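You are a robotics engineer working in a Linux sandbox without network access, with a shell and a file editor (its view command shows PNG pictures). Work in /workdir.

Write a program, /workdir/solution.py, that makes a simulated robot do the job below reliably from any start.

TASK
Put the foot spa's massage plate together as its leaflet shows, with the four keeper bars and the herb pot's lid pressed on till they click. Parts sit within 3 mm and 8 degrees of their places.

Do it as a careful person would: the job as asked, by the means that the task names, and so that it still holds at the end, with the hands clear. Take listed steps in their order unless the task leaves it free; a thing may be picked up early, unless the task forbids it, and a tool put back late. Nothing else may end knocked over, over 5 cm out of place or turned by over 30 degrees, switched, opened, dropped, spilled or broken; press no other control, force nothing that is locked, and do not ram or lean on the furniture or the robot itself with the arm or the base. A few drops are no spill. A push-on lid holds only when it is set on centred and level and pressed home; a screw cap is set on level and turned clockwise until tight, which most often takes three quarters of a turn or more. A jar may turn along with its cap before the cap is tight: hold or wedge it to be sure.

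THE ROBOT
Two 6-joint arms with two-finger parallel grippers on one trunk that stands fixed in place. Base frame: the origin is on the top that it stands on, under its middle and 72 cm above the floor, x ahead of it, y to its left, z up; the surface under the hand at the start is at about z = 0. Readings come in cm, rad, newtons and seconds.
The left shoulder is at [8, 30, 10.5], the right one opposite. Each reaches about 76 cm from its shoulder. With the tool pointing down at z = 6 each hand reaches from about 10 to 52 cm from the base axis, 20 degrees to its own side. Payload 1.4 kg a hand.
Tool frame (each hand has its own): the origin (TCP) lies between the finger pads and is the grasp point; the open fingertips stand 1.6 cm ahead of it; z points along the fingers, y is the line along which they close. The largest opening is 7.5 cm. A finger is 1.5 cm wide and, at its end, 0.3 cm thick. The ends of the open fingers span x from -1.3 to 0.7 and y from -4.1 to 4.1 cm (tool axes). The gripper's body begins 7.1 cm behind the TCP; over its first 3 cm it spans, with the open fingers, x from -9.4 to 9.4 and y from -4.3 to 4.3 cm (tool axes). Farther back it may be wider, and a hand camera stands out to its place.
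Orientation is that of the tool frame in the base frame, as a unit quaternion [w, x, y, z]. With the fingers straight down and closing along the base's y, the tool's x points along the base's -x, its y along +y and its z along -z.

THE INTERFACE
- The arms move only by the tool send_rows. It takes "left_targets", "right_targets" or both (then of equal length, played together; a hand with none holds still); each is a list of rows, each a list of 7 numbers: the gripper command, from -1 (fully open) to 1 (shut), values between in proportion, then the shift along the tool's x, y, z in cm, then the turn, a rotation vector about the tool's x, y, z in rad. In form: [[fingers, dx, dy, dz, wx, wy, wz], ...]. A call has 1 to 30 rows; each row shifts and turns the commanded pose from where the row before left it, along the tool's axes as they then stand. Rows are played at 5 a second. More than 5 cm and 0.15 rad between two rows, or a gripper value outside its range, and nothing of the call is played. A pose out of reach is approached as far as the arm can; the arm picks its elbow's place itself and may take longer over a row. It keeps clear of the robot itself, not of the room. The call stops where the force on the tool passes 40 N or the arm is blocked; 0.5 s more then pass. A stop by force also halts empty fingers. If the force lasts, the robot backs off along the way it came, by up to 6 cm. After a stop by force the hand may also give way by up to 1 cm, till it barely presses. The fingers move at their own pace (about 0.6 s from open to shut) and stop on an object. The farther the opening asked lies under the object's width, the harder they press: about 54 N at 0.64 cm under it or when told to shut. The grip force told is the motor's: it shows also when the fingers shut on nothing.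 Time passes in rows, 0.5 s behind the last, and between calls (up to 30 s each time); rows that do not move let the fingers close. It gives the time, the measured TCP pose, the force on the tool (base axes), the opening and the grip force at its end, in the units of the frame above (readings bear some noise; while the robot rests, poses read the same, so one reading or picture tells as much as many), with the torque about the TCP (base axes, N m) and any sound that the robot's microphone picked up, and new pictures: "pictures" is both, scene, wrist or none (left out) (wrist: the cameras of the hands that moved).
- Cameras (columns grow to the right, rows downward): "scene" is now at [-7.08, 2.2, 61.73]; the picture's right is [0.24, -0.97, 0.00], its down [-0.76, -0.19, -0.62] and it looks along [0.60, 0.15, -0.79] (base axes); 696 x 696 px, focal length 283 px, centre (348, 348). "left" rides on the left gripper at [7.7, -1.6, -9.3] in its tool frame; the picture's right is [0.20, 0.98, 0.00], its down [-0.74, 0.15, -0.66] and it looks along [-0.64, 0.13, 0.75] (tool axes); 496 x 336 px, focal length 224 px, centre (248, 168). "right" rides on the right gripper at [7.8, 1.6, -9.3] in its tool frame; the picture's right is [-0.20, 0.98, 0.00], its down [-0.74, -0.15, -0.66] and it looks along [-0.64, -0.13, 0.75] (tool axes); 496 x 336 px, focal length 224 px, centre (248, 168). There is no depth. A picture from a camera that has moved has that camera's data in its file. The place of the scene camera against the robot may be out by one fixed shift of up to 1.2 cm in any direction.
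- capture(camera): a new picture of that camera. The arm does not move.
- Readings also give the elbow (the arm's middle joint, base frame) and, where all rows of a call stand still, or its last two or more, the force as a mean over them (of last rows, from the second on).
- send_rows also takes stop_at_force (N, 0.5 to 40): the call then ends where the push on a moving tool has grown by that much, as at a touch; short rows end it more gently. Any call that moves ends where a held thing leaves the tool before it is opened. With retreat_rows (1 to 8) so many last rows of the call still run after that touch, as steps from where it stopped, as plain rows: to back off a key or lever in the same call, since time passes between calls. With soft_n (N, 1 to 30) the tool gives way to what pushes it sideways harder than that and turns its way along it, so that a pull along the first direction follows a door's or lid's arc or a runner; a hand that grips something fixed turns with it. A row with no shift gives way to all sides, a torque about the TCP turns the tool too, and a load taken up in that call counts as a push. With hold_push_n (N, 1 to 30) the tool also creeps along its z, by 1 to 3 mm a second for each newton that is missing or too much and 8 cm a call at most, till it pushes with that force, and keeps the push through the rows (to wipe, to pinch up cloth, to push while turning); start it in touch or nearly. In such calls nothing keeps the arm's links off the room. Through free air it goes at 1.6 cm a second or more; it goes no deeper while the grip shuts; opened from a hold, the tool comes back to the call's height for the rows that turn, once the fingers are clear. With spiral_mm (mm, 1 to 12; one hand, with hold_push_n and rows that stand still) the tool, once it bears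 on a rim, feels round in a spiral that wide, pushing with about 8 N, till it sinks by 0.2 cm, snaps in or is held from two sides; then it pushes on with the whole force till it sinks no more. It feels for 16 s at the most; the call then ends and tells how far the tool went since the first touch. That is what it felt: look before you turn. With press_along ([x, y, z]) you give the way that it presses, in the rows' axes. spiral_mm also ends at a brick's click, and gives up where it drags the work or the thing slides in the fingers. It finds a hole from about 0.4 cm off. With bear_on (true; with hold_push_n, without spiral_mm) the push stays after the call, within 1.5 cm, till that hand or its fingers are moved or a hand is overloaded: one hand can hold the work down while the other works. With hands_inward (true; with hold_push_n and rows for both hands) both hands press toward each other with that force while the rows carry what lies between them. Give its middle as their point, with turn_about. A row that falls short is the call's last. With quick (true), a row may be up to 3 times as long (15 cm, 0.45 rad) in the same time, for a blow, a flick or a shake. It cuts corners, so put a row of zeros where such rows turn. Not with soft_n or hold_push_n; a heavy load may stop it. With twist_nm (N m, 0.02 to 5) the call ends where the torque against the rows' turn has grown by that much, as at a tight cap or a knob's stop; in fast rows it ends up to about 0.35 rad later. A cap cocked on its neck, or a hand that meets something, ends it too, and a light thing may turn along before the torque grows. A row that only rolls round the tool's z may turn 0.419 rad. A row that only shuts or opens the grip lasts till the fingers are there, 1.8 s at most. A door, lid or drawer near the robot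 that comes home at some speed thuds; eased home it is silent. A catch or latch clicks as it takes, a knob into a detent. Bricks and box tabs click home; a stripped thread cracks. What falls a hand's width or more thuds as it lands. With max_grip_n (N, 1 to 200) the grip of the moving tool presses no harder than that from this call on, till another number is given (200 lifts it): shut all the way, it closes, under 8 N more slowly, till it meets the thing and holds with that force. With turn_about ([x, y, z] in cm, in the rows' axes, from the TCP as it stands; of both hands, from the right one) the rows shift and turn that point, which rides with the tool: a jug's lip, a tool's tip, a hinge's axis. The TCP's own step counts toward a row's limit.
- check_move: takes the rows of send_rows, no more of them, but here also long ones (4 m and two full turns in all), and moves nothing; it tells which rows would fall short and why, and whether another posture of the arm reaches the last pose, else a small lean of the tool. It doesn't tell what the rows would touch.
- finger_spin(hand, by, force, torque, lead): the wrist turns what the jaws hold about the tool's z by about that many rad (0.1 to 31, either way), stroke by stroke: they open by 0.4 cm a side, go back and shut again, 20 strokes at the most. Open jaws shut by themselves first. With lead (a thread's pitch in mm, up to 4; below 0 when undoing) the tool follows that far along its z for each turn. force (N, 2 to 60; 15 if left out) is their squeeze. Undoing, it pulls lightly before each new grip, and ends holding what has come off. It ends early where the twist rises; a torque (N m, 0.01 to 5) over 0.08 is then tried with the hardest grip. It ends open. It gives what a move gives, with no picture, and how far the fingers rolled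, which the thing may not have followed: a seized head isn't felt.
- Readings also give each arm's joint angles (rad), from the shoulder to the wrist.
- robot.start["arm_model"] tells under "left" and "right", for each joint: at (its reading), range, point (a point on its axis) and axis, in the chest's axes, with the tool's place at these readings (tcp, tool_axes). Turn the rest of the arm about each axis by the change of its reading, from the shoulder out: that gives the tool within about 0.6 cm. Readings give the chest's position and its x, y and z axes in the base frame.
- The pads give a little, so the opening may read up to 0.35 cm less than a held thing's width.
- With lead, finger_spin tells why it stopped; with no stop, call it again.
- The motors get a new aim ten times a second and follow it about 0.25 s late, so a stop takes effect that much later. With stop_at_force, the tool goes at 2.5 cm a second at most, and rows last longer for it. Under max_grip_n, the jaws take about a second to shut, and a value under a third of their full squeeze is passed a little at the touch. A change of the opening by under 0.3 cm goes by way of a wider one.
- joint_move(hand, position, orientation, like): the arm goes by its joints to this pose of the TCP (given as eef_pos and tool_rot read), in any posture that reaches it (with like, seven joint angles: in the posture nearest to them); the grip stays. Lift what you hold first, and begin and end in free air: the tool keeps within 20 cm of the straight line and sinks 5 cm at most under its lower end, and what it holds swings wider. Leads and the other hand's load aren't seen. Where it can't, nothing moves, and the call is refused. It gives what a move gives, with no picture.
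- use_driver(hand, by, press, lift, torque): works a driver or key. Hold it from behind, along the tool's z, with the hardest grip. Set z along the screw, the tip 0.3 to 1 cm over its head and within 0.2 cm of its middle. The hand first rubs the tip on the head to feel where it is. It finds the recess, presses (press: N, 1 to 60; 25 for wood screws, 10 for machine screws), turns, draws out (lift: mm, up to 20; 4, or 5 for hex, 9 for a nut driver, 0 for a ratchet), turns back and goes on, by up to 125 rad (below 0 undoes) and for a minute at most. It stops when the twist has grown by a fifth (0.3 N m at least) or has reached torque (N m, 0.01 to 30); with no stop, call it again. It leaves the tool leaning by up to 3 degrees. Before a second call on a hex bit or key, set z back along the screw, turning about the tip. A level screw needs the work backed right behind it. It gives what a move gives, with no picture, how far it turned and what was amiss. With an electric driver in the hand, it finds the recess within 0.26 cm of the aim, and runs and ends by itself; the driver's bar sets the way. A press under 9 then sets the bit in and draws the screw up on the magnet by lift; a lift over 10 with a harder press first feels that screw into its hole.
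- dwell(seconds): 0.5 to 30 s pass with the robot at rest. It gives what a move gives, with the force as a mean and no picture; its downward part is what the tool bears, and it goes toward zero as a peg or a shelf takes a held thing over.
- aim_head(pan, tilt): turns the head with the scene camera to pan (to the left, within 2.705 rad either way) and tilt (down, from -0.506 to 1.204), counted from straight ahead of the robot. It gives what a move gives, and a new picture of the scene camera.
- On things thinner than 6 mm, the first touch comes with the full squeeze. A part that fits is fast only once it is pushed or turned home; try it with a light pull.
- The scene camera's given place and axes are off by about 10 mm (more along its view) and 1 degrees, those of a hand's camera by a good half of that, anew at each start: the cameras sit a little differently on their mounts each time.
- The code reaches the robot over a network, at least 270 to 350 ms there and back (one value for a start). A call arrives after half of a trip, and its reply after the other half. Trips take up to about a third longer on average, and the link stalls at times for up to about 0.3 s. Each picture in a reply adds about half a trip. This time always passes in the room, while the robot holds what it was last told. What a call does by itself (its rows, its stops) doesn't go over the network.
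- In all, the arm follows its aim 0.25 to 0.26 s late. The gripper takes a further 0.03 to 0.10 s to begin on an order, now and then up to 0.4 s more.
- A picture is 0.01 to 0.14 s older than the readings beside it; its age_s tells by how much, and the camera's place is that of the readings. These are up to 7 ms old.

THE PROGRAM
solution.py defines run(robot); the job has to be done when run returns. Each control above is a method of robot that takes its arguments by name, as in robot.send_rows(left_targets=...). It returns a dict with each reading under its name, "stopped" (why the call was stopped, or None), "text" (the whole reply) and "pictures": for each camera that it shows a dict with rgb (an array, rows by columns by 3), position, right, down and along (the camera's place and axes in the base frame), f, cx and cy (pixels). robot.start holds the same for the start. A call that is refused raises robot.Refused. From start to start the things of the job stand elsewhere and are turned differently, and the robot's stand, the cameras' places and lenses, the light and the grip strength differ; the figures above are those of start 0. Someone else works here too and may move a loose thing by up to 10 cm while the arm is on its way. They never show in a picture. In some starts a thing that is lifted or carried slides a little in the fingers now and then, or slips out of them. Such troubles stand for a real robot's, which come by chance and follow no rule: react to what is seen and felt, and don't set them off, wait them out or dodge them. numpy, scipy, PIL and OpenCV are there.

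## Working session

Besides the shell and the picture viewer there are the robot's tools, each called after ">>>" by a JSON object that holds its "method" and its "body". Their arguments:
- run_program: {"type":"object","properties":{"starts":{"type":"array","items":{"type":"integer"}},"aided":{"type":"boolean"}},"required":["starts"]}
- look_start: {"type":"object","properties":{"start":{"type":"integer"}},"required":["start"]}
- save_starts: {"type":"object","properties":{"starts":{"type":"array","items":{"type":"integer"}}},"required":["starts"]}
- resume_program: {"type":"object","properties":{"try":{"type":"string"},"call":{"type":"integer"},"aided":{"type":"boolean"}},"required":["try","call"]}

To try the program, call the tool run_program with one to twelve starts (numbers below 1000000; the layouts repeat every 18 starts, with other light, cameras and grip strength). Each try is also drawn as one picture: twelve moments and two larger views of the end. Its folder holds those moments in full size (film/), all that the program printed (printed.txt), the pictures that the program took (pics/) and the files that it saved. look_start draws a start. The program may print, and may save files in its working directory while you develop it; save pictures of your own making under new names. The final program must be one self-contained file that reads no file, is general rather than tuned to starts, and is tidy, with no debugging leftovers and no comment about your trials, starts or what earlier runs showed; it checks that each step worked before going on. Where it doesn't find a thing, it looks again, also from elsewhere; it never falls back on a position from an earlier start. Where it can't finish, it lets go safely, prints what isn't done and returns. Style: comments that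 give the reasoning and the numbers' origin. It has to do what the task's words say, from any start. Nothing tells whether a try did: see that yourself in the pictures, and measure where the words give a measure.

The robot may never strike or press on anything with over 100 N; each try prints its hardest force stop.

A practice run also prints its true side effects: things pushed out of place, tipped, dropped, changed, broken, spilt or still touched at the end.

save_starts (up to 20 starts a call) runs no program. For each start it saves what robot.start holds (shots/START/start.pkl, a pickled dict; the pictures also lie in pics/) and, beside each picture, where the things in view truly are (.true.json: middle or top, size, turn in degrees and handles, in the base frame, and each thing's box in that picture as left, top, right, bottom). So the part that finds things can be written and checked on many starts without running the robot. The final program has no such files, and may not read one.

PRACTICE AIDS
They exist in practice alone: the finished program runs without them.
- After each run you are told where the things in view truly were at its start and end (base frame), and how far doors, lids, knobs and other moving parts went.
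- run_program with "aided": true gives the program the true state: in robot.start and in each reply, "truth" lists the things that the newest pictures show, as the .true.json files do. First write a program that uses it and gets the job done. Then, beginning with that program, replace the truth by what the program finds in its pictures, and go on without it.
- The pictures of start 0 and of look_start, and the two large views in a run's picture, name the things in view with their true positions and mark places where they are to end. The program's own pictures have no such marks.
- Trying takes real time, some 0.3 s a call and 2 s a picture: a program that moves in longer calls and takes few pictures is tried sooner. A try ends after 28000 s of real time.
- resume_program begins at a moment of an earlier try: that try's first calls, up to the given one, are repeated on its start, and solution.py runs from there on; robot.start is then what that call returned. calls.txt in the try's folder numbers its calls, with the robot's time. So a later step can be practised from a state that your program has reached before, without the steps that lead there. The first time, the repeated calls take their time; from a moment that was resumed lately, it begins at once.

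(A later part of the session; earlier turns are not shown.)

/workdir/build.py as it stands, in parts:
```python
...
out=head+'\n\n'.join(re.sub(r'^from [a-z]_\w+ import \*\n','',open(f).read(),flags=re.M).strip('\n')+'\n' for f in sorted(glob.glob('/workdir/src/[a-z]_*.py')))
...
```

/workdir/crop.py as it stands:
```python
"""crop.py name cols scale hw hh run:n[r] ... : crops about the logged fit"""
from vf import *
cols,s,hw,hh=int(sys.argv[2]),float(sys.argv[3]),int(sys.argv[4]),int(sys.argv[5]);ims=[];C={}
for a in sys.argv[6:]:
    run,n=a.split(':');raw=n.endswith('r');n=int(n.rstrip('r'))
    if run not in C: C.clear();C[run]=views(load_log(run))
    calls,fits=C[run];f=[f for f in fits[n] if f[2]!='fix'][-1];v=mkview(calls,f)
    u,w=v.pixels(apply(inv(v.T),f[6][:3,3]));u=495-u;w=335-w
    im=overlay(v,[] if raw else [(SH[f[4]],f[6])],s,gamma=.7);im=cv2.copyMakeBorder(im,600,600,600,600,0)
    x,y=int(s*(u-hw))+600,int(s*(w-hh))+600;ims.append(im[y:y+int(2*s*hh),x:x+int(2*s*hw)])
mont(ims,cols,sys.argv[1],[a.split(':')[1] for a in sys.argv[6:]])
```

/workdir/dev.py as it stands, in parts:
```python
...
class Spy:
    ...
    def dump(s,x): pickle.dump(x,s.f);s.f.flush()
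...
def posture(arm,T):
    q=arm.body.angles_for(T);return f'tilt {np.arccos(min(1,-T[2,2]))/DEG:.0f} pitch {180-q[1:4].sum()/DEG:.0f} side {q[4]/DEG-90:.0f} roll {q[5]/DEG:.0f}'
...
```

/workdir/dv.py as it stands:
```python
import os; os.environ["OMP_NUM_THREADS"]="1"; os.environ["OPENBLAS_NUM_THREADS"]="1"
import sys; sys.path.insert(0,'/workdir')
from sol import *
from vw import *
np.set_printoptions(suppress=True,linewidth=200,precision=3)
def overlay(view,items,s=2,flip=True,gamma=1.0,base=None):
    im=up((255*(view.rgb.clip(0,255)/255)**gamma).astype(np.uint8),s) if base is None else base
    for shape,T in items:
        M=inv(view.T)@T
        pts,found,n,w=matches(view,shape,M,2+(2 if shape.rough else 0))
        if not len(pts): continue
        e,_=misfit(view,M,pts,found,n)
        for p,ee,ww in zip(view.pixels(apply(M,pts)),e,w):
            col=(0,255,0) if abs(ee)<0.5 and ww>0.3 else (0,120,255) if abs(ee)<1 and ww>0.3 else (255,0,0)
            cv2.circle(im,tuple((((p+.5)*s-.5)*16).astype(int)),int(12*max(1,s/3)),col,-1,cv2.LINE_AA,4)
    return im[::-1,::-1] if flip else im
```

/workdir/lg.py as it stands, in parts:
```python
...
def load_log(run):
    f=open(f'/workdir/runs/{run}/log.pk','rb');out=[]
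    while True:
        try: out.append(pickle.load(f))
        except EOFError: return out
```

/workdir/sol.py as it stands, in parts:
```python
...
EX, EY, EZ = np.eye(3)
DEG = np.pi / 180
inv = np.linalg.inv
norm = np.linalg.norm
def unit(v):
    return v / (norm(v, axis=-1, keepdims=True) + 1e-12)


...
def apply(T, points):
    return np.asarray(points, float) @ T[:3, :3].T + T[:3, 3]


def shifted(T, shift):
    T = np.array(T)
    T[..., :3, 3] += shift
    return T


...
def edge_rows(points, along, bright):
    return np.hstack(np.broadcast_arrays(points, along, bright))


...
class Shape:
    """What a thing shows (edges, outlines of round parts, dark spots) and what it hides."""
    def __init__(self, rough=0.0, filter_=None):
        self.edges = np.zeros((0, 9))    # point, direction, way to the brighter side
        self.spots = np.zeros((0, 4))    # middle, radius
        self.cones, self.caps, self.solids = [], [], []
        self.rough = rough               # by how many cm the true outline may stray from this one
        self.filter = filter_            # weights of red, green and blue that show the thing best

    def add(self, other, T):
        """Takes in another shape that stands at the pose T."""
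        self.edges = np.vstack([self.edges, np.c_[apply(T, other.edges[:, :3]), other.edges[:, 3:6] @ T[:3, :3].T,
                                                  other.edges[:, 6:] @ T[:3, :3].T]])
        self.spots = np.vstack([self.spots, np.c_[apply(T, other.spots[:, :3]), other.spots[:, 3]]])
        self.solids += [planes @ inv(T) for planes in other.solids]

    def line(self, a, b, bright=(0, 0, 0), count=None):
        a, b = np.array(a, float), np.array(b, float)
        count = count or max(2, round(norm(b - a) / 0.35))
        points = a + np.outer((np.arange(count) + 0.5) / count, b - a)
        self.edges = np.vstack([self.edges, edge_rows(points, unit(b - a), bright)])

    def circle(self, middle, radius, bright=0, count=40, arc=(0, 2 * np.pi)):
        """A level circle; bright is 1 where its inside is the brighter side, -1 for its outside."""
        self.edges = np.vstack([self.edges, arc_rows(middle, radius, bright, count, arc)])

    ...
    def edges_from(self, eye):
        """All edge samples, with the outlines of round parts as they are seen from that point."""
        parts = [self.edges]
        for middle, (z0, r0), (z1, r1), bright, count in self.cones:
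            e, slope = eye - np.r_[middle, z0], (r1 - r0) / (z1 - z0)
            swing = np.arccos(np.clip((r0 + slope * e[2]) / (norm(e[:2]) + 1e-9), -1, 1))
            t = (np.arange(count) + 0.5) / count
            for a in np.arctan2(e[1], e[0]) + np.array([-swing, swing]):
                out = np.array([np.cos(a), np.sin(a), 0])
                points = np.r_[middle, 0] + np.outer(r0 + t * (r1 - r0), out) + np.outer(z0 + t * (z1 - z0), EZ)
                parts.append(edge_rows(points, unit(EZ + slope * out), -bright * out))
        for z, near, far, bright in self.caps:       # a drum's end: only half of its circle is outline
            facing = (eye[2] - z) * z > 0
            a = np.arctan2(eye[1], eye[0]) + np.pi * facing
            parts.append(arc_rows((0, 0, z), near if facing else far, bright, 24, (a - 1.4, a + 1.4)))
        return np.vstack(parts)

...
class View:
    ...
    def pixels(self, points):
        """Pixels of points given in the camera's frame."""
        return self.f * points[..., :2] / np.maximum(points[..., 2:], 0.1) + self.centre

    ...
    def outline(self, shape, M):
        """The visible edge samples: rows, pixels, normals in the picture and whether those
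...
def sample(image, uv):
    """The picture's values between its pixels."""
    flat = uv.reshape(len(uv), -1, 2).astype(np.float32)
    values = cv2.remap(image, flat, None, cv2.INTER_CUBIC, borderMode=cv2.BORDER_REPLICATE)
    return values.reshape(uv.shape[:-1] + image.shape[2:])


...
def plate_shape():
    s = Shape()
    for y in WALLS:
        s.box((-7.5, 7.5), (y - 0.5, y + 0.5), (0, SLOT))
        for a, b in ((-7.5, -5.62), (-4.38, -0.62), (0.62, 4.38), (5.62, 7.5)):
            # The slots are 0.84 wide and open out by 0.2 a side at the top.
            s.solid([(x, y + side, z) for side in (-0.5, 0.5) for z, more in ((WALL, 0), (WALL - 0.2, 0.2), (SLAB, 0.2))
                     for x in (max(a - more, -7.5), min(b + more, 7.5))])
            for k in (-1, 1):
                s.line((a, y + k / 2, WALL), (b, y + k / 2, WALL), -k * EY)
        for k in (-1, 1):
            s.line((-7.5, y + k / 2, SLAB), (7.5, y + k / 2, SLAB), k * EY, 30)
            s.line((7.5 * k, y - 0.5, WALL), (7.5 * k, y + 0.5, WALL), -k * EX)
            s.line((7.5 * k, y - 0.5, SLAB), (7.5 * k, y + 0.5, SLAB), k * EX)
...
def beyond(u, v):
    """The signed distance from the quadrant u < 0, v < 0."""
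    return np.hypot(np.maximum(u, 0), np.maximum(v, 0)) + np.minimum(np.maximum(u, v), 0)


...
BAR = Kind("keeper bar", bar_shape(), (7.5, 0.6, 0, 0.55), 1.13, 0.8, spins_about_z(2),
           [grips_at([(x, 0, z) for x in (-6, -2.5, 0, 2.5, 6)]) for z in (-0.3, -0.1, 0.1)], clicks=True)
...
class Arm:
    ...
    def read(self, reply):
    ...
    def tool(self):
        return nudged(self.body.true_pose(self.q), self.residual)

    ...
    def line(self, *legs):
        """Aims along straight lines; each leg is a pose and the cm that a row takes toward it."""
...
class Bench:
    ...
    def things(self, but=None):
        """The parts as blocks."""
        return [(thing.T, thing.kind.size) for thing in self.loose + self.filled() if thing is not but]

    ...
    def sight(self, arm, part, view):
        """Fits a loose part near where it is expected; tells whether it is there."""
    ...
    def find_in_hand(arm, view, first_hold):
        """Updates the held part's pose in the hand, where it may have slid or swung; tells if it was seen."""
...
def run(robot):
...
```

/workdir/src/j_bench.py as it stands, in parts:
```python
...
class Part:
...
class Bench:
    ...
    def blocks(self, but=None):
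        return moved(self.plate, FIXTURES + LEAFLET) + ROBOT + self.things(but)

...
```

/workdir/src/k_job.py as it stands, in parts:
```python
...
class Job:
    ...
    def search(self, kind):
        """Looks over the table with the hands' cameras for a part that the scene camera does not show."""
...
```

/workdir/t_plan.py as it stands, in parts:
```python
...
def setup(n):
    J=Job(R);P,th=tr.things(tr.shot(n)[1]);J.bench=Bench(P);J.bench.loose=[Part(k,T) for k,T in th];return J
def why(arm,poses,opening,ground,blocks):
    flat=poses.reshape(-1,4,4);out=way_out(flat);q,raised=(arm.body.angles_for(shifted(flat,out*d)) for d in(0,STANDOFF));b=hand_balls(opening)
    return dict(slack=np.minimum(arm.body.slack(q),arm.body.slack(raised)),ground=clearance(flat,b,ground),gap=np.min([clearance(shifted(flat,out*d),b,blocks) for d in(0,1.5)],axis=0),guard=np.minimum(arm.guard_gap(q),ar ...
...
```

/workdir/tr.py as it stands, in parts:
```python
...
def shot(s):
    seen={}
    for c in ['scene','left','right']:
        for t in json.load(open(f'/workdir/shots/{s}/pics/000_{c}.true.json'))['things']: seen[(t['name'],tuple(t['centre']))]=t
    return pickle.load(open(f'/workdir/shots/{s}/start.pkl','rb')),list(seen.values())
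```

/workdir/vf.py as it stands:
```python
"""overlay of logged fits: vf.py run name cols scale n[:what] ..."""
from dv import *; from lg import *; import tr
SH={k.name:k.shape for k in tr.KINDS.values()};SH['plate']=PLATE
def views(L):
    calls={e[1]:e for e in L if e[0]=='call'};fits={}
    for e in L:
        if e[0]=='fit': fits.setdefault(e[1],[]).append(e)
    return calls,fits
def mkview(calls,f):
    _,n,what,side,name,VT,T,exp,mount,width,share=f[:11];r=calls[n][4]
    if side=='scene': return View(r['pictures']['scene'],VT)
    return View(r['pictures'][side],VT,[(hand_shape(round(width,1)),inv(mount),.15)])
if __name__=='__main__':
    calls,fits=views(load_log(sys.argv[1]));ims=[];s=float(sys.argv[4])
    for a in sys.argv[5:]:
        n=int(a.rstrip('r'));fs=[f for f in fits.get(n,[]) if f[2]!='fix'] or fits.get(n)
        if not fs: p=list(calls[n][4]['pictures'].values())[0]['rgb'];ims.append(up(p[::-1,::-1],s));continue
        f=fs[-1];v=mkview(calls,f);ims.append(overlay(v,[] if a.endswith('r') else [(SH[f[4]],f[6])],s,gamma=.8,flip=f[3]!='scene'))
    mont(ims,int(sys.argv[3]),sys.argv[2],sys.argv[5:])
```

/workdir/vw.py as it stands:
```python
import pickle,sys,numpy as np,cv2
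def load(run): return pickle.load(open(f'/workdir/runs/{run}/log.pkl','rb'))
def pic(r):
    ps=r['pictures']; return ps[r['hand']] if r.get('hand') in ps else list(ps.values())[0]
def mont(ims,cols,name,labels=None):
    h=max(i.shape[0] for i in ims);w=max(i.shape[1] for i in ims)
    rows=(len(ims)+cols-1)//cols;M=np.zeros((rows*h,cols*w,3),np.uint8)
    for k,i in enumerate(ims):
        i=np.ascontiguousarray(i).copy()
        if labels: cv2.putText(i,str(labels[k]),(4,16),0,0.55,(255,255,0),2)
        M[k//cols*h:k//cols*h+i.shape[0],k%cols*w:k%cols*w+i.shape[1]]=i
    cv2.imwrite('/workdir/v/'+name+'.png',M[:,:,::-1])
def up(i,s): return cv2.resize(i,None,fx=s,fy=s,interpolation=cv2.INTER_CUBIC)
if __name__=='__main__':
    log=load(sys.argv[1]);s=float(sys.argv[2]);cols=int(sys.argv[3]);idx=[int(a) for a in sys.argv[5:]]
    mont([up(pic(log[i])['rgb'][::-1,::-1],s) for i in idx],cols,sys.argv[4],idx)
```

View /workdir/v/a.png

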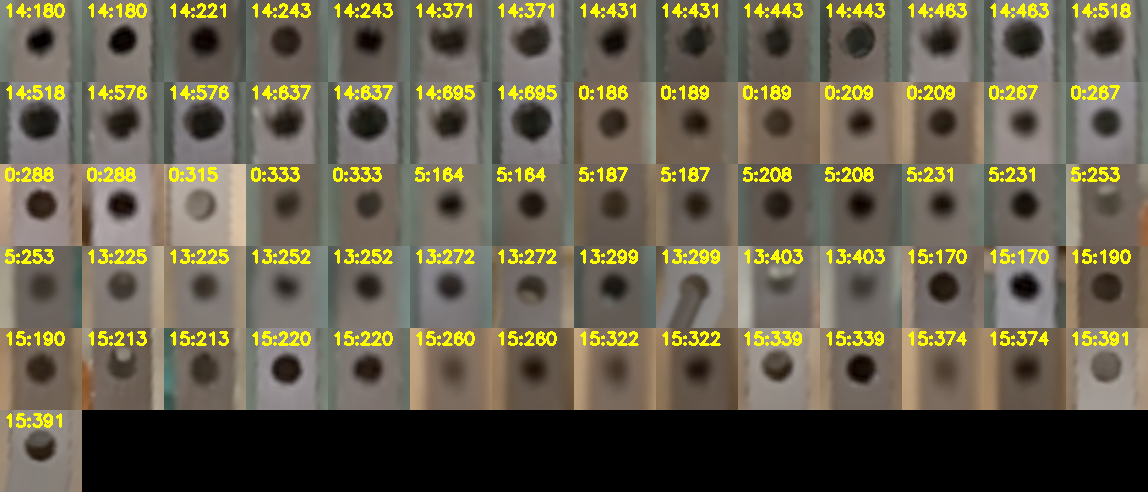

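```bash
cd /workdir && python3 - <<'E'
from dv import *
P=pickle.load(open('holes.pkl','rb'));rs=np.arange(.16,.53,.04);a=np.arange(24)*np.pi/12
best={}
for nm,p,im,z in P:
    if nm not in best or z<best[nm][2]: best[nm]=(p,im,z)
for nm,(p,im,z) in best.items():
    g=(rs[:,None,None]*np.c_[np.cos(a),np.sin(a)]+.8)/1.6*47
    l=np.log(sample(np.float32(im),g).mean(2)+10);d=np.abs(np.diff(l,axis=0)).mean(1)
    print(nm,f'{z:.0f}',(d*100).round().astype(int),f'{d[5:7].sum()/d[2:4].sum():.2f}',end=' || ' if len(nm)%2 else '\n')
print((rs[1:]+rs[:-1])/2)
E
python3 - <<'E'
from vf import *
ims=[];lab=[]
for run,ns in(('012_start16',(251,253,257)),('012_start0',(376,385,390))):
    calls,fits=views(load_log(run))
    for n in ns: ims.append(up(list(calls[n][4]['pictures'].values())[0]['rgb'][::-1,::-1],.9));lab.append(f'{run[9:]}:{n}')
mont(ims,3,'a',lab)
E
```

```text
14:180 16 [36 63 63 41 18  5  2  1  2] 0.07
14:221 22 [25 36 35 30 19 11  4  2  1] 0.23
14:243 17 [ 7 20 31 32 19  8  2  1  1] 0.15
14:371 18 [ 4 14 29 34 27 18 11  7  4] 0.48
14:431 16 [11 21 25 21 13  9  7  4  2] 0.34
14:443 12 [ 7  8 26 35 20 11  6  4  2] 0.28
14:463 17 [10 15 23 26 33 33 24 12  6] 1.15
14:518 17 [ 6 13 26 33 34 33 25 13  6] 0.98
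14:576 17 [ 9 17 25 32 29 33 24 12  5] 1.00
14:637 17 [ 8 12 22 29 33 36 27 13  5] 1.24
14:695 16 [ 6 11 21 30 32 34 26 12  5] 1.18
0:186 15 [14 23 27 25 15  6  2  1  1] 0.16 || 0:189 15 [ 9 19 24 21 12  5  1  1  1] 0.13 || 0:209 15 [20 30 29 23 12  5  1  1  1] 0.11 || 0:267 15 [21 34 34 28 16  8  2  1  2] 0.16 || 0:288 17 [ 7 28 55 50 26  8  2  2  2] 0.09 || 0:315 15 [ 9 14 14 13 10  8  4  2  1] 0.45 || 0:333 14 [15 23 24 17  7  2  1  1  1] 0.06 || 5:164 15 [27 36 32 23 13  5  2  1  1] 0.13 || 5:187 17 [11 17 20 17 11  5  1  1  1] 0.16 || 5:208 17 [15 25 26 23 13  6  2  0  1] 0.16 || 5:231 15 [33 40 35 26 13  7  2  1  1] 0.14 || 5:253 13 [10 11 10  7  4  4  3  2  3] 0.42 || 13:225 12 [ 6 17 24 22 12  5  1  0  1] 0.14
13:252 16 [27 28 24 18 11  6  2  1  1] 0.19
13:272 12 [15 17 17 13  9  6  2  1  1] 0.27
13:299 11 [10 17 18 14  8  4  2  2  2] 0.19
13:403 14 [14 11  8  5  3  3  3  3  4] 0.43
15:170 16 [ 5 27 44 43 24  9  2  2  1] 0.13
15:190 16 [ 3 11 29 33 18  4  2  1  1] 0.09
15:213 14 [17 16 14 10  7  5  5  3  1] 0.41
15:220 16 [10 37 62 52 26  8  2  1  1] 0.09
15:260 19 [20 18 17 13  9  6  4  2  2] 0.32
15:322 19 [21 19 16 13  9  5  3  2  2] 0.29
15:339 18 [16 27 28 25 17 11  6  2  1] 0.33
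15:374 17 [19 19 17 14 10  7  4  3  2] 0.34
15:391 15 [28 35 26 17 12 12  8  2  1] 0.47
[0.18 0.22 0.26 0.3  0.34 0.38 0.42 0.46 0.5 ]
```

View /workdir/v/a.png

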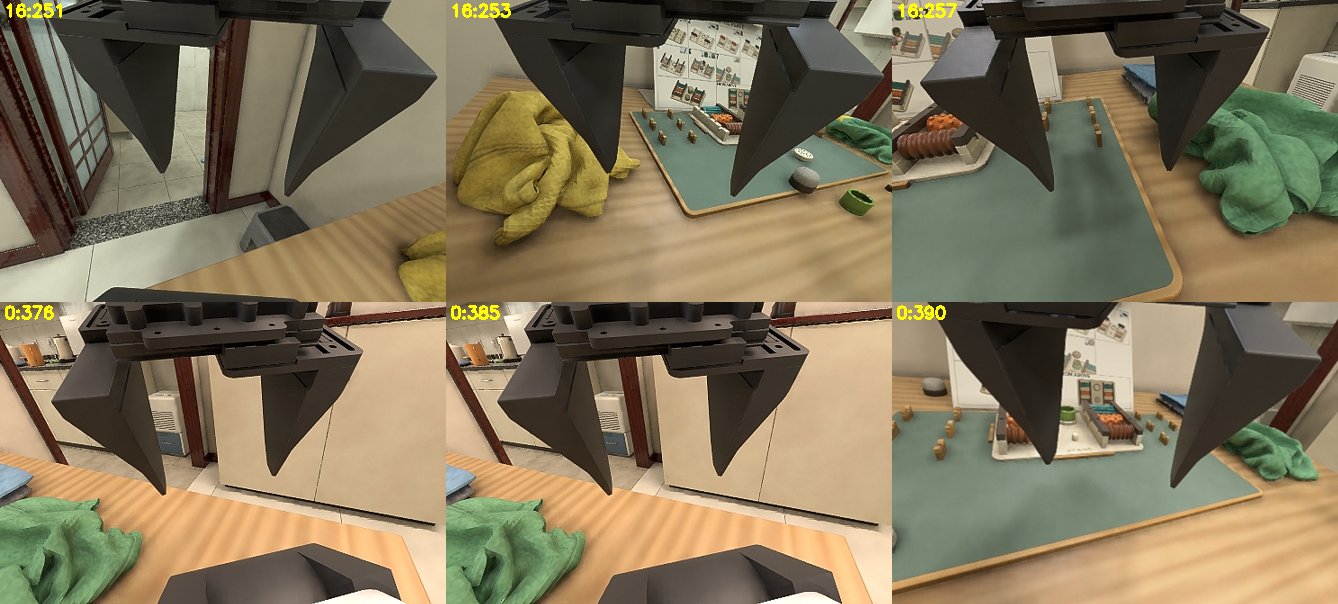

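```bash
cd /workdir && cat runs/012_*/notes.txt runs/011_*/notes.txt | grep ' sight ' | python3 -c "
import sys,re,collections
d=collections.defaultdict(list)
for l in sys.stdin:
    m=re.search(r'sight (.*?) (\d\.\d\d)/(\d+)',l);d[m[1]].append(float(m[2]))
for k,v in d.items(): print(k,len(v),sorted(v)[:22])
"; python3 crop.py a 3 2.5 100 70 012_start1:110r 012_start1:110 012_start1:131r; python3 - <<'E'
from t_plan import *
J=setup(1);B=J.bench
L=__import__('lg').load_log('012_start1')
T=[e for e in L if e[0]=='fit' and e[1]==110 and e[2]=='sight'][0][6]
print([ (t['name'],t['centre'],t['yaw'],t['tilt']) for e in L if e[0]=='call' and e[1]==110 for t in e[4]['truth'] if 'roller' in t['name']])
B.loose=[p for p in B.loose if p.kind not in(BROWN,ORANGE)];p=Part(ORANGE,shifted(T,[-.5,0,0]));B.loose.append(p);print(p.T)
for gap in(1.2,.8,.5):
  for arm in J.arms:
    poses=(p.T@ORANGE.spins@ORANGE.grips[:,None]).reshape(-1,4,4);poses=poses[poses[:,2,2]<-.5]
    w=why(arm,poses,2.95+gap,B.ground,B.blocks(p));ok=(w['slack']>.04)&(w['ground']>0)
    for i in sorted(np.flatnonzero(ok),key=lambda i:-w['gap'][i])[:2]: print(gap,arm.side,dev.at(poses[i]),dev.posture(arm,poses[i]),{k:round(float(v[i]),2) for k,v in w.items()})
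E
```

```text
brown roller 18 [0.8, 0.81, 0.81, 0.84, 0.85, 0.87, 0.87, 0.89, 0.9, 0.92, 0.92, 0.92, 0.92, 0.93, 0.94, 0.96, 0.96, 0.96]
orange roller 22 [0.81, 0.82, 0.83, 0.83, 0.83, 0.83, 0.84, 0.84, 0.85, 0.86, 0.86, 0.88, 0.88, 0.89, 0.89, 0.89, 0.93, 0.93, 0.93, 0.95, 0.96, 0.96]
teal roller 20 [0.88, 0.89, 0.9, 0.92, 0.93, 0.95, 0.96, 0.97, 0.97, 0.98, 0.98, 0.98, 0.98, 0.99, 0.99, 0.99, 0.99, 1.0, 1.0, 1.0]
keeper bar 79 [0.41, 0.41, 0.61, 0.64, 0.65, 0.66, 0.67, 0.69, 0.69, 0.69, 0.71, 0.72, 0.72, 0.75, 0.75, 0.75, 0.75, 0.77, 0.78, 0.8, 0.8, 0.83]
herb pot 6 [0.91, 0.91, 0.92, 0.96, 0.96, 0.98]
pumice disc 6 [0.1, 0.83, 0.83, 0.86, 0.91, 0.93]
herb pot lid 4 [0.69, 0.72, 0.76, 0.8]
[('ribbed brown roller', [40.3, -0.9, 3.3], -90.0, 11), ('ribbed brown roller', [40.3, -17.1, 3.3], -89.0, 11), ('knobbed orange roller', [46.7, -26.1, 2.4], -5.0, 180), ('knobbed orange roller', [45.4, -0.8, 3.3], -90.0, 11), ('fluted teal roller', [45.4, 13.5, 2.6], -90.0, 11), ('fluted teal roller', [45.5, -31.7, 2.6], -90.0, 11)]
[[  0.098  -0.003   0.995  46.884]
 [  0.995   0.     -0.098 -25.238]
 [ -0.      1.      0.003   2.509]
 [  0.      0.      0.      1.   ]]
1.2 right [46.5 -25.1 3.6] tilt 6 pitch -1 side 6 roll 14 {'slack': 0.07, 'ground': 0.77, 'gap': 0.12, 'guard': 3.0, 'tilt': 6.01}
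1.2 right [46.4 -25.0 3.5] tilt 14 pitch 4 side 14 roll 15 {'slack': 0.23, 'ground': 0.42, 'gap': 0.12, 'guard': 3.0, 'tilt': 13.96}
0.8 right [46.5 -25.1 3.6] tilt 6 pitch -1 side 6 roll 14 {'slack': 0.07, 'ground': 0.79, 'gap': 0.31, 'guard': 3.0, 'tilt': 6.01}
0.8 right [46.4 -25.0 3.5] tilt 14 pitch 4 side 14 roll 15 {'slack': 0.23, 'ground': 0.46, 'gap': 0.31, 'guard': 3.0, 'tilt': 13.96}
0.5 right [46.5 -25.1 3.6] tilt 6 pitch -1 side 6 roll 14 {'slack': 0.07, 'ground': 0.81, 'gap': 0.46, 'guard': 3.0, 'tilt': 6.01}
0.5 right [46.4 -25.0 3.5] tilt 14 pitch 4 side 14 roll 15 {'slack': 0.23, 'ground': 0.49, 'gap': 0.46, 'guard': 3.0, 'tilt': 13.96}
```

View /workdir/v/a.png

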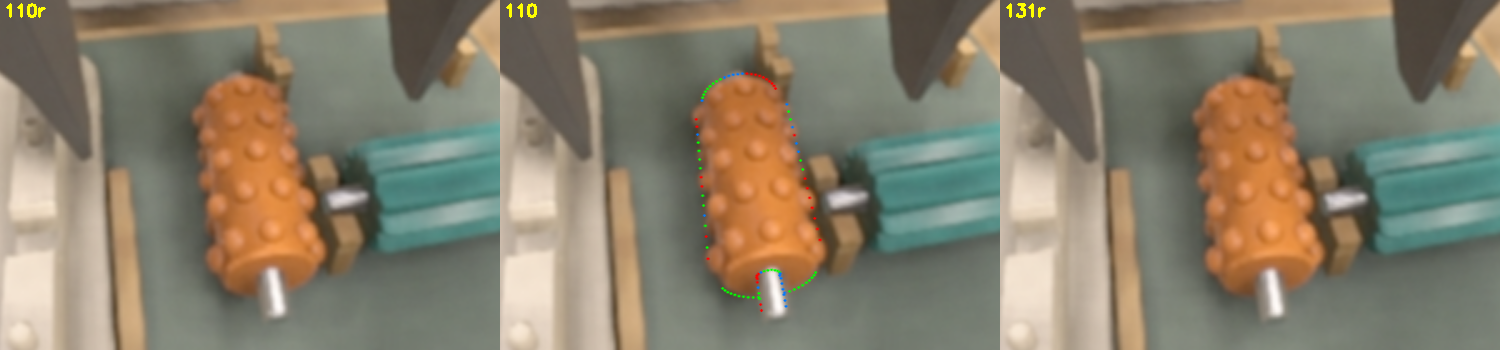

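```bash
cd /workdir && cp -r src src_012 && cp sol.py old/sol_012.py && python3 - <<'E'
import re
def sub(f,a,b,n=1):
    s=open(f).read();assert s.count(a)>=1,(f,a);assert n!=1 or s.count(a)==1,(f,a,s.count(a));open(f,'w').write(s.replace(a,b))
f='src/b_fit.py'
sub(f,'''        self.spots = np.zeros((0, 4))    # middle, radius
''','''        self.folds = np.zeros((0, 15))   # the same, and the normals of the two faces that meet there
        self.spots = np.zeros((0, 4))    # middle, radius
''')
sub(f,'''        self.edges = np.vstack([self.edges, np.c_[apply(T, other.edges[:, :3]), other.edges[:, 3:6] @ T[:3, :3].T,
                                                  other.edges[:, 6:] @ T[:3, :3].T]])
        self.spots''','''        folds = other.folds.reshape(-1, 5, 3) @ T[:3, :3].T
        folds[:, 0] += T[:3, 3]
        self.folds = np.vstack([self.folds, folds.reshape(-1, 15)])
        self.spots''')
sub(f,'''"""Takes in another shape that stands at the pose T."""''','''"""Takes in the folds, spots and solids of another shape that stands at the pose T."""''')
sub(f,'''    def circle(self, middle, radius, bright=0, count=40''','''    def fold(self, a, b, first, second, bright, count):
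        """An edge between two faces of one colour: it counts only where it is outline."""
        points = np.linspace(a, b, count)
        rows = edge_rows(points, unit(points[-1] - points[0]), bright * (first + second))
        self.folds = np.vstack([self.folds, np.hstack([rows, np.tile(np.r_[first, second], (count, 1))])])

    def circle(self, middle, radius, bright=0, count=40''')
sub(f,'''        parts = [self.edges]
''','''        facing = (self.folds[:, 9:].reshape(-1, 2, 3) * (eye - self.folds[:, None, :3])).sum(axis=2) > 0
        parts = [self.edges, self.folds[facing[:, 0] != facing[:, 1], :9]]
''')
f='src/c_shapes.py'
sub(f,'''    s = Shape()
    for z, k in itertools.product((-0.58, 0.47), (-1, 1)):
        s.line((-7.1, 0.6 * k, z), (7.1, 0.6 * k, z), count=28)
        s.line((7.49 * k, -0.3, z), (7.49 * k, 0.3, z), count=5)
''','''    """A bar's sheen may outshine the ground beside it, but its ends are darker than what lies beyond."""
    s = Shape()
    for (z, face), k in itertools.product(((-0.58, -EZ), (0.47, EZ)), (-1, 1)):
        s.fold((-7, 0.6 * k, z), (7, 0.6 * k, z), face, k * EY, 0, 28)
        s.fold((7.49 * k, -0.28, z), (7.49 * k, 0.28, z), face, k * EX, 1, 9)
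''')
E
python3 build.py; cat > t_bar.py <<'E'
"""re-run bar sights and in-hand fits on logs; compare with the truth"""
from vf import *
import sol
class A: pass
def plate_of(L):
    return next(e[7] for e in L if e[0]=='fit' and e[2]=='fix')
def truth_plate(L):
    rl=np.array([t['centre'] for t in L[0][1]['truth'] if 'roller' in t['name']]);return rl
for run in sys.argv[2:]:
    L=load_log(run);calls,fits=views(L);P=plate_of(L);n0=int(run.split('start')[1])%18;P0=tr.things(tr.shot(n0)[1])[0];out=[]
    for n,fs in fits.items():
        for f in fs:
            if f[4]!='keeper bar' or f[2]!=sys.argv[1]: continue
            _,n,what,side,name,VT,T,exp,mount,width,share=f[:11];v=mkview(calls,f)
            tb=[P@inv(P0)@np.r_[t['centre'],1] for t in calls[n][4].get('truth',[]) if t['name']=='keeper bar']
            a=A();a.tool=VT@inv(mount);fsx=[];ol=sol.locate
            def loc(*x,**k): r=ol(*x,**k);fsx.append(r);return r
            sol.locate=loc
            if what=='hand':
                a.hold=inv(a.tool)@exp;a.load=Part(BAR,None);ok=Bench.find_in_hand(a,v,a.hold);N=a.tool@a.hold
            else:
                v.fixed=True;a.residual=np.zeros(6);a.white=None;p=Part(BAR,exp);ok=Bench(P).sight(a,p,v);N=p.T
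            sol.locate=ol;b=min(fsx,key=lambda r:norm(r.T-N)) if ok else max(fsx,key=lambda r:r.share)
            def err(T):
                if not tb: return '-'
                t=min(tb,key=lambda t:norm(t[:3]-T[:3,3]));return ' '.join(f'{x:.0f}' for x in 10*(T[:3,3]-t[:3])@T[:3,:3])
            out.append(f'{n}: {share:.2f} ({err(T)}) -> {b.share:.2f}/{b.count} ({err(N) if ok else "NO"})')
    print(run);print('\n'.join(' | '.join(out[i:i+3]) for i in range(0,len(out),3)))
E
python3 t_bar.py hand 012_start0 012_start5 012_start13
```

```text
012_start0
197: 0.92 (-0 0 1) -> 0.96/32 (-0 0 1) | 199: 0.90 (-0 0 1) -> 0.93/31 (-0 0 1) | 217: 0.88 (0 -0 1) -> 0.95/29 (1 -0 1)
219: 0.82 (3 0 1) -> 0.87/29 (0 0 1) | 221: 0.80 (2 0 0) -> 0.93/30 (3 0 1) | 232: 0.86 (4 0 0) -> 0.93/29 (0 0 1)
235: 0.81 (4 -0 -0) -> 0.89/29 (-0 -0 -0) | 244: 0.84 (3 -0 -0) -> 0.93/29 (-0 -0 -1) | 246: 0.86 (3 -0 0) -> 0.94/30 (0 -0 0)
274: 0.88 (0 -0 -0) -> 1.00/30 (0 -0 -0) | 278: 0.80 (0 -0 -1) -> 0.97/31 (3 -0 -1) | 296: 0.88 (0 1 0) -> 0.97/39 (0 1 -0)
300: 0.94 (-0 0 1) -> 0.98/39 (-0 0 1) | 340: 0.80 (3 -0 -1) -> 0.98/30 (3 0 -0) | 342: 0.97 (-0 -0 -0) -> 0.97/31 (1 -1 -0)
345: 1.00 (-0 -0 -1) -> 0.97/29 (0 0 -0)
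012_start5
172: 0.81 (1 -0 1) -> 0.92/42 (0 -0 1) | 175: 0.89 (-0 -0 -0) -> 0.93/40 (0 -0 1) | 194: 0.81 (-0 -0 0) -> 0.86/36 (-1 -0 1)
198: 0.89 (-1 0 2) -> 0.93/34 (-1 0 1) | 216: 0.82 (1 0 -0) -> 0.80/36 (0 0 -0) | 219: 0.90 (0 0 -0) -> 0.93/36 (0 0 -0)
239: 0.86 (2 -0 -1) -> 0.99/38 (-1 -0 -1) | 241: 0.86 (2 -1 -1) -> 1.00/38 (-0 -1 -0)
012_start13
232: 0.85 (-1 0 1) -> 0.89/31 (-1 0 1) | 236: 0.88 (1 0 0) -> 0.77/31 (-2 0 0) | 239: 0.84 (2 0 0) -> 0.80/33 (1 0 0)
259: 0.86 (0 1 -0) -> 0.96/32 (1 0 0) | 262: 0.85 (-1 0 -0) -> 0.97/32 (-0 0 0) | 279: 0.95 (-1 -0 -1) -> 0.88/34 (-1 -0 -1)
284: 0.87 (-1 -0 -2) -> 0.86/33 (-1 -0 -1) | 323: 0.85 (-0 0 -0) -> 0.95/32 (1 0 -0) | 325: 0.91 (0 -0 -0) -> 0.94/32 (0 -0 -0)
330: 0.95 (-0 1 -1) -> 0.96/32 (0 0 -1)
```

```bash
cd /workdir && cat > t_bar2.py <<'E'
from vf import *
import sol
class A: pass
ims=[];lab=[];C={}
for a_ in sys.argv[1:]:
    run,n=a_.split(':');n=int(n)
    if run not in C: C.clear();C[run]=views(load_log(run))
    calls,fits=C[run];f=[f for f in fits[n] if f[2]=='hand'][0]
    _,n,what,side,name,VT,T,exp,mount,width,share=f[:11];v=mkview(calls,f)
    a=A();a.tool=VT@inv(mount);a.hold=inv(a.tool)@exp;a.load=Part(BAR,None);Bench.find_in_hand(a,v,a.hold);N=a.tool@a.hold
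    e=max((apply(N,(x,0,0)) for x in(-7.5,7.5)),key=lambda p:apply(inv(a.tool),p)[0])
    u,w=v.pixels(apply(inv(VT),e));u=495-u;w=335-w;s=7
    for items in([],[(BAR.shape,N)]):
        im=cv2.copyMakeBorder(overlay(v,items,s,gamma=.6),600,600,600,600,0);x,y=int(s*(u-22))+600,int(s*(w-35))+600;ims.append(im[y:y+50*s,x:x+44*s]);lab.append(str(n))
mont(ims,4,'a',lab)
E
python3 t_bar2.py 012_start0:221 012_start0:278 012_start0:340 012_start13:236
```

```text
Traceback (most recent call last):
  File "/workdir/t_bar2.py", line 15, in <module>
    mont(ims,4,'a',lab)
    ~~~~^^^^^^^^^^^^^^^
  File "/workdir/vw.py", line 10, in mont
    if labels: cv2.putText(i,str(labels[k]),(4,16),0,0.55,(255,255,0),2)
               ~~~~~~~~~~~^^^^^^^^^^^^^^^^^^^^^^^^^^^^^^^^^^^^^^^^^^^^^^
cv2.error: OpenCV(4.12.0) :-1: error: (-5:Bad argument) in function 'putText'
> Overload resolution failed:
>  - Layout of the output array img is incompatible with cv::Mat
>  - Expected Ptr<cv::UMat> for argument 'img'
```

View /workdir/v/a.png

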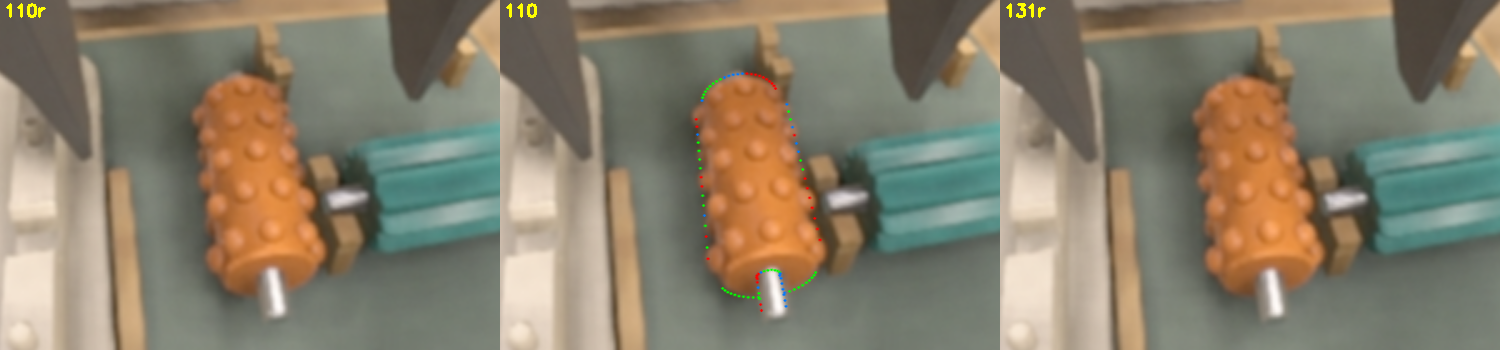

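```bash
cd /workdir && sed -i 's/ims.append(im\[y:y+50\*s,x:x+44\*s\])/ims.append(im[y:y+50*s,x:x+44*s].copy())/' t_bar2.py && sed -i 's/ims.append(im\[y:y+int(2\*s\*hh),x:x+int(2\*s\*hw)\])/ims.append(im[y:y+int(2*s*hh),x:x+int(2*s*hw)].copy())/' crop.py && sed -i 's/600,600,600,600,0);x,y=int(s\*(u-22))+600,int(s\*(w-35))+600/1500,1500,1500,1500,0);x,y=int(s*(u-22))+1500,int(s*(w-35))+1500/' t_bar2.py && python3 t_bar2.py 012_start0:221 012_start0:278 012_start0:340 012_start13:236
```

```text
(no output)
```

View /workdir/v/a.png

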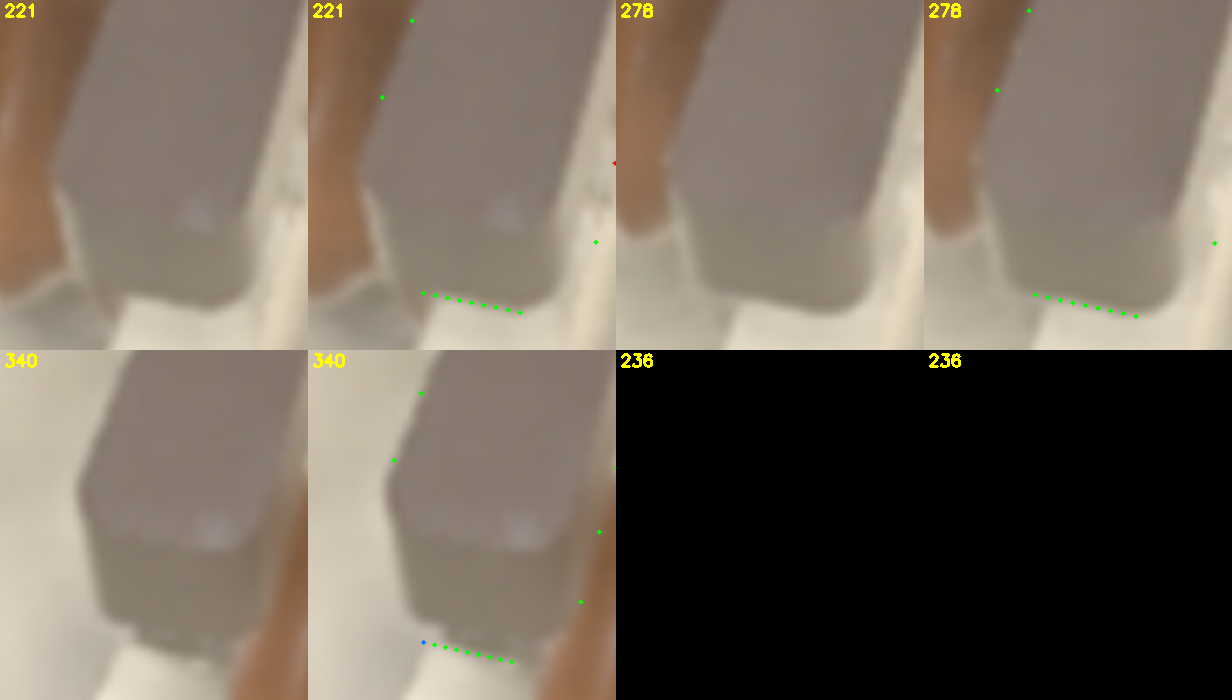

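```bash
cd /workdir && python3 - <<'E'
def sub(f,a,b):
    s=open(f).read();assert s.count(a)==1,(f,a,s.count(a));open(f,'w').write(s.replace(a,b))
sub('t_bar2.py',"s=7\n","s=3.5\n")
sub('t_bar2.py',"x,y=int(s*(u-22))+1500,int(s*(w-35))+1500;ims.append(im[y:y+50*s,x:x+44*s].copy())","x,y=int(s*(u-30))+1500,int(s*(w-135))+1500;ims.append(im[y:y+530,x:x+300].copy())")
sub('t_bar2.py',"    e=max(","    print(n,'hold',a.hold[:3,3],a.hold[:3,0],'was',(inv(a.tool)@exp)[:3,3],(inv(a.tool)@exp)[:3,0],[(t['centre'],t['tilt']) for t in calls[n][4]['truth'] if t['name']=='keeper bar' and t['centre'][2]>4.7],N[:3,3],N[2,:3]/DEG)\n    e=max(")
E
python3 t_bar2.py 012_start0:221 012_start0:278
```

```text
221 hold [-2.557 -0.061  1.609] [ 0.979 -0.021 -0.204] was [-2.496 -0.04   1.671] [ 0.996  0.01  -0.091] [([45.7, 15.5, 6.0], 2)] [44.27  16.822  6.09 ] [ 6.197  0.348 56.959]
278 hold [-2.277 -0.026  1.561] [ 0.974 -0.025 -0.225] was [-2.537 -0.006  1.609] [ 0.992  0.001 -0.129] [([45.3, 15.5, 6.0], 0)] [43.837 16.86   5.927] [ 5.513  0.186 57.03 ]
```

View /workdir/v/a.png

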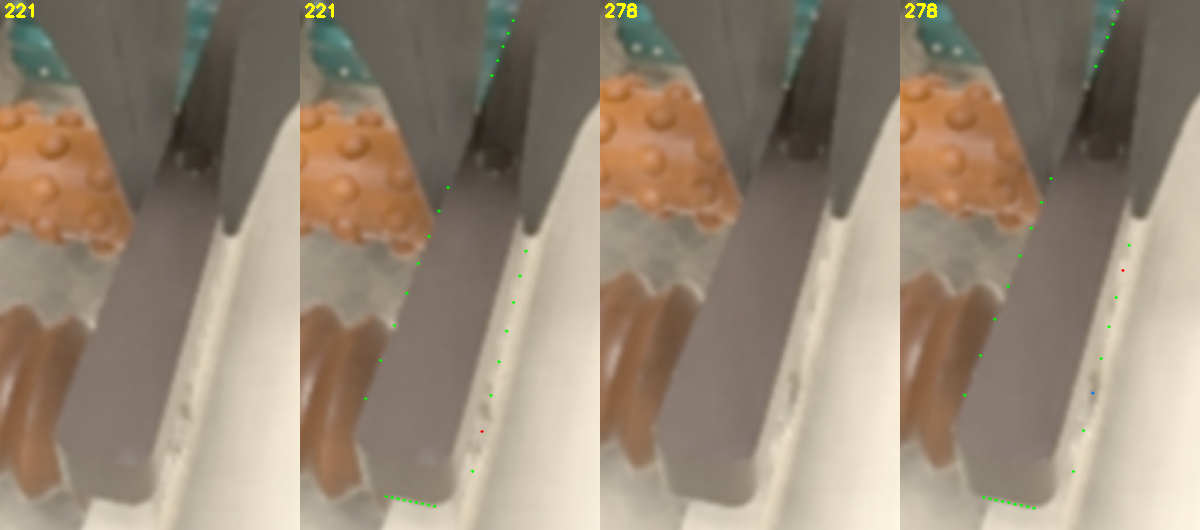

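```bash
cd /workdir && cat > t_barset.py <<'E'
from vf import *
out=[]
for run in ['012_start0','012_start1','012_start4','012_start5','012_start13','012_start14','012_start15','012_start16']:
    L=load_log(run);calls,fits=views(L);P=next(e[7] for e in L if e[0]=='fit' and e[2]=='fix');n0=int(run.split('start')[1])%18;P0=tr.things(tr.shot(n0)[1])[0]
    for n,fs in fits.items():
        for f in fs:
            if f[2] in('hand','sight','check') and not(run=='012_start14' and n>470 and f[2]=='hand'):
                tb=[((P@inv(P0)@np.r_[t['centre'],1])[:3],t['tilt']) for t in calls[n][4].get('truth',[]) if tr.KINDS.get(t['name']) and tr.KINDS[t['name']].name==f[4]]
                fx=[g for g in fs if g[2]=='fix'];out.append((run[9:],f,{n:(0,0,0,0,{'pictures':calls[n][4]['pictures']})},tb,P,bool(fx) and fx[0][10]>.65))
    del L,calls
pickle.dump(out,open('fitset.pkl','wb'));print(len(out))
E
python3 t_barset.py; cat > t_bar3.py <<'E'
from vf import *
import sol
D=[d for d in pickle.load(open('fitset.pkl','rb')) if d[1][4]=='keeper bar']
class A: pass
def shape(top,low,end,crease=0):
    s=Shape()
    for k in(-1,1):
        s.line((-7.1,.6*k,.47),(7.1,.6*k,.47),count=top)
        if low: s.fold((-7,.6*k,-.58),(7,.6*k,-.58),-EZ,k*EY,0,low)
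        for z,face in((-.58,-EZ),(.47,EZ)): s.fold((7.49*k,-.28,z),(7.49*k,.28,z),face,k*EX,1,end)
    s.solids=BAR.shape.solids;s.spots=BAR.shape.spots;return s
def test(what,verbose=False):
    E=[];sh=[]
    for run,f,calls,tb,P,fixed in D:
        if f[2]!=what or not tb: continue
        _,n,_,side,name,VT,T,exp,mount,width,share=f[:11];v=mkview(calls,f);a=A();a.tool=VT@inv(mount)
        t,tilt=min(tb,key=lambda t:norm(t[0]-T[:3,3]))
        if norm(t-T[:3,3])>1.5 or not fixed or tilt>45 and tilt<135: continue
        if what=='hand':
            a.hold=inv(a.tool)@exp;a.load=Part(BAR,None);ok=Bench.find_in_hand(a,v,a.hold);N=a.tool@a.hold
        else:
            v.fixed=True;a.residual=np.zeros(6);a.white=None;p=Part(BAR,exp);ok=Bench(P).sight(a,p,v);N=p.T
        e=np.r_[10*(N[:3,3]-t)@N[:3,:3],np.arccos(abs(N[2,2]))/DEG-min(tilt,180-tilt)];E.append(e)
        if verbose and (not ok or abs(e[:3]).max()>1.6 or abs(e[3])>4): print('  ',run,n,ok,e.round(1))
    E=np.array(E);print(what,len(E),'rms',np.sqrt((E**2).mean(0)).round(2),'max',abs(E).max(0).round(1),'mean',E.mean(0).round(2))
if __name__=='__main__':
  for v in((28,0,9),(28,10,9),(28,28,9),(40,0,12)):
    BAR.shape=shape(*v);print(v);test('hand')
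E
python3 t_bar3.py
```

```text
456
(28, 0, 9)
hand 83 rms [2.26 0.44 0.92 1.87] max [10.5  1.2  2.5  6.3] mean [ 0.52 -0.04  0.03 -0.54]
(28, 10, 9)
hand 83 rms [2.01 0.43 0.91 2.48] max [ 8.4  1.2  2.3 12.6] mean [ 0.41 -0.05  0.   -0.63]
(28, 28, 9)
hand 83 rms [1.34 0.42 0.86 2.24] max [ 6.5  1.1  2.3 12.5] mean [ 0.18 -0.05  0.02 -0.67]
(40, 0, 12)
hand 83 rms [2.15 0.44 1.24 2.02] max [9.2 1.2 5.5 7.1] mean [ 0.33 -0.01  0.13 -0.43]
```

```bash
cd /workdir && python3 - <<'E'
from t_bar3 import *
import importlib.util
sp=importlib.util.spec_from_file_location('old','old/sol_012.py');old=importlib.util.module_from_spec(sp);sp.loader.exec_module(old)
BAR.shape=shape(28,0,9);test('hand',True)
s=Shape();s.edges=old.BAR.shape.edges;s.solids=BAR.shape.solids;s.spots=BAR.shape.spots;BAR.shape=s;print('old');test('hand',True)
E
```

```text
   0 340 True [ 6.6 -0.  -0.4  2.4]
   0 342 True [ 5.8 -0.6 -0.2  1.2]
   4 286 True [ 8.4  0.5 -1.8  6.2]
   5 172 True [ 0.8  0.1  1.7 -0.8]
   5 175 True [-2.3 -0.1  1.8  1.6]
   13 236 True [-1.6  0.3  0.1 -0.6]
   13 239 True [ 1.6  0.2  0.  -0.3]
   13 284 True [-0.6  0.  -1.7 -0.3]
   13 323 True [ 5.6  0.3 -0.3  6.3]
   14 188 True [-2.6 -1.2 -0.3 -5. ]
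   14 190 True [10.5 -1.1 -1.2 -5.6]
   14 194 True [ 0.2 -0.7  0.3 -4. ]
   14 199 True [ 5.9  0.3  1.7 -0.9]
   14 202 True [ 4.9 -0.2  1.1  3.7]
   14 229 True [ 0.5  0.8  2.3 -3.5]
   14 233 True [-0.5 -0.1  2.3 -1.8]
   14 451 True [ 6.4  0.8  0.2 -3.3]
   16 184 True [-1.4  0.4  2.5  1.5]
hand 83 rms [2.26 0.44 0.92 1.87] max [10.5  1.2  2.5  6.3] mean [ 0.52 -0.04  0.03 -0.54]
old
   0 219 True [3.  0.3 0.5 0.3]
   0 221 True [ 2.1  0.   0.3 -1. ]
   0 232 True [ 3.6  0.   0.2 -0.3]
   0 235 True [ 3.9 -0.4 -0.3 -1.5]
   0 244 True [ 3.1 -0.1 -0.4  0.2]
   0 246 True [ 3.1 -0.4  0.3 -1.4]
   0 340 True [ 3.2 -0.1 -1.  -1.4]
   4 191 True [-3.2 -0.4 -1.1 -0.2]
   5 239 True [ 1.9 -0.3 -1.   1.4]
   5 241 True [ 2.5 -0.6 -0.7 -0. ]
   13 239 True [ 1.6  0.2  0.1 -0.3]
   13 284 True [-0.5 -0.  -1.7 -0.1]
   14 188 True [ 6.1 -1.1 -0.1 -1.8]
   14 190 True [11.3 -1.1 -1.5 -4.8]
   14 194 True [ 14.5  -0.7   0.5 -11.1]
   14 199 True [7.2 0.2 1.3 0.4]
   14 233 True [-1.  -0.1  2.  -0.7]
   16 184 True [-0.7  0.3  2.2  1. ]
   16 207 True [ 2.5  0.  -0.7  1.2]
   16 210 True [ 2.8 -0.1 -0.3 -2.5]
   16 236 True [-2.1 -0.1 -0.6  1.9]
   16 239 True [-3.2 -0.  -0.2 -1.8]
hand 83 rms [2.61 0.42 0.86 1.69] max [14.5  1.1  2.2 11.1] mean [ 0.76 -0.05 -0.   -0.62]
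```

```bash
cd /workdir && cat > t_bar4.py <<'E'
from t_bar3 import *
BAR.shape=shape(28,0,9) if len(sys.argv)<2 or sys.argv[1]!='cur' else BAR.shape
ims=[];lab=[]
for run,f,calls,tb,P,fixed in D:
    if f[2]=='hand' and f'{run}:{f[1]}' in sys.argv:
        _,n,_,side,name,VT,T,exp,mount,width,share=f[:11];v=mkview(calls,f);a=A();a.tool=VT@inv(mount)
        a.hold=inv(a.tool)@exp;a.load=Part(BAR,None);ok=Bench.find_in_hand(a,v,a.hold);N=a.tool@a.hold
        ims.append(overlay(v,[(BAR.shape,N)],2.2,gamma=.6)[100:,380:660].copy());lab.append(f'{run}:{n} {a.hold[0,3]:.1f}')
mont(ims,5,'a',lab)
E
python3 t_bar4.py 14:188 14:190 4:286 13:323 0:340; python3 - <<'E'
from t_bar3 import *
import collections
print(collections.Counter((round((inv(f[5]@inv(f[8]))@f[7])[0,3]/2.5)) for run,f,*_ in D if f[2]=='hand'))
E
```

```text
Counter({-1: 77, 1: 6})
```

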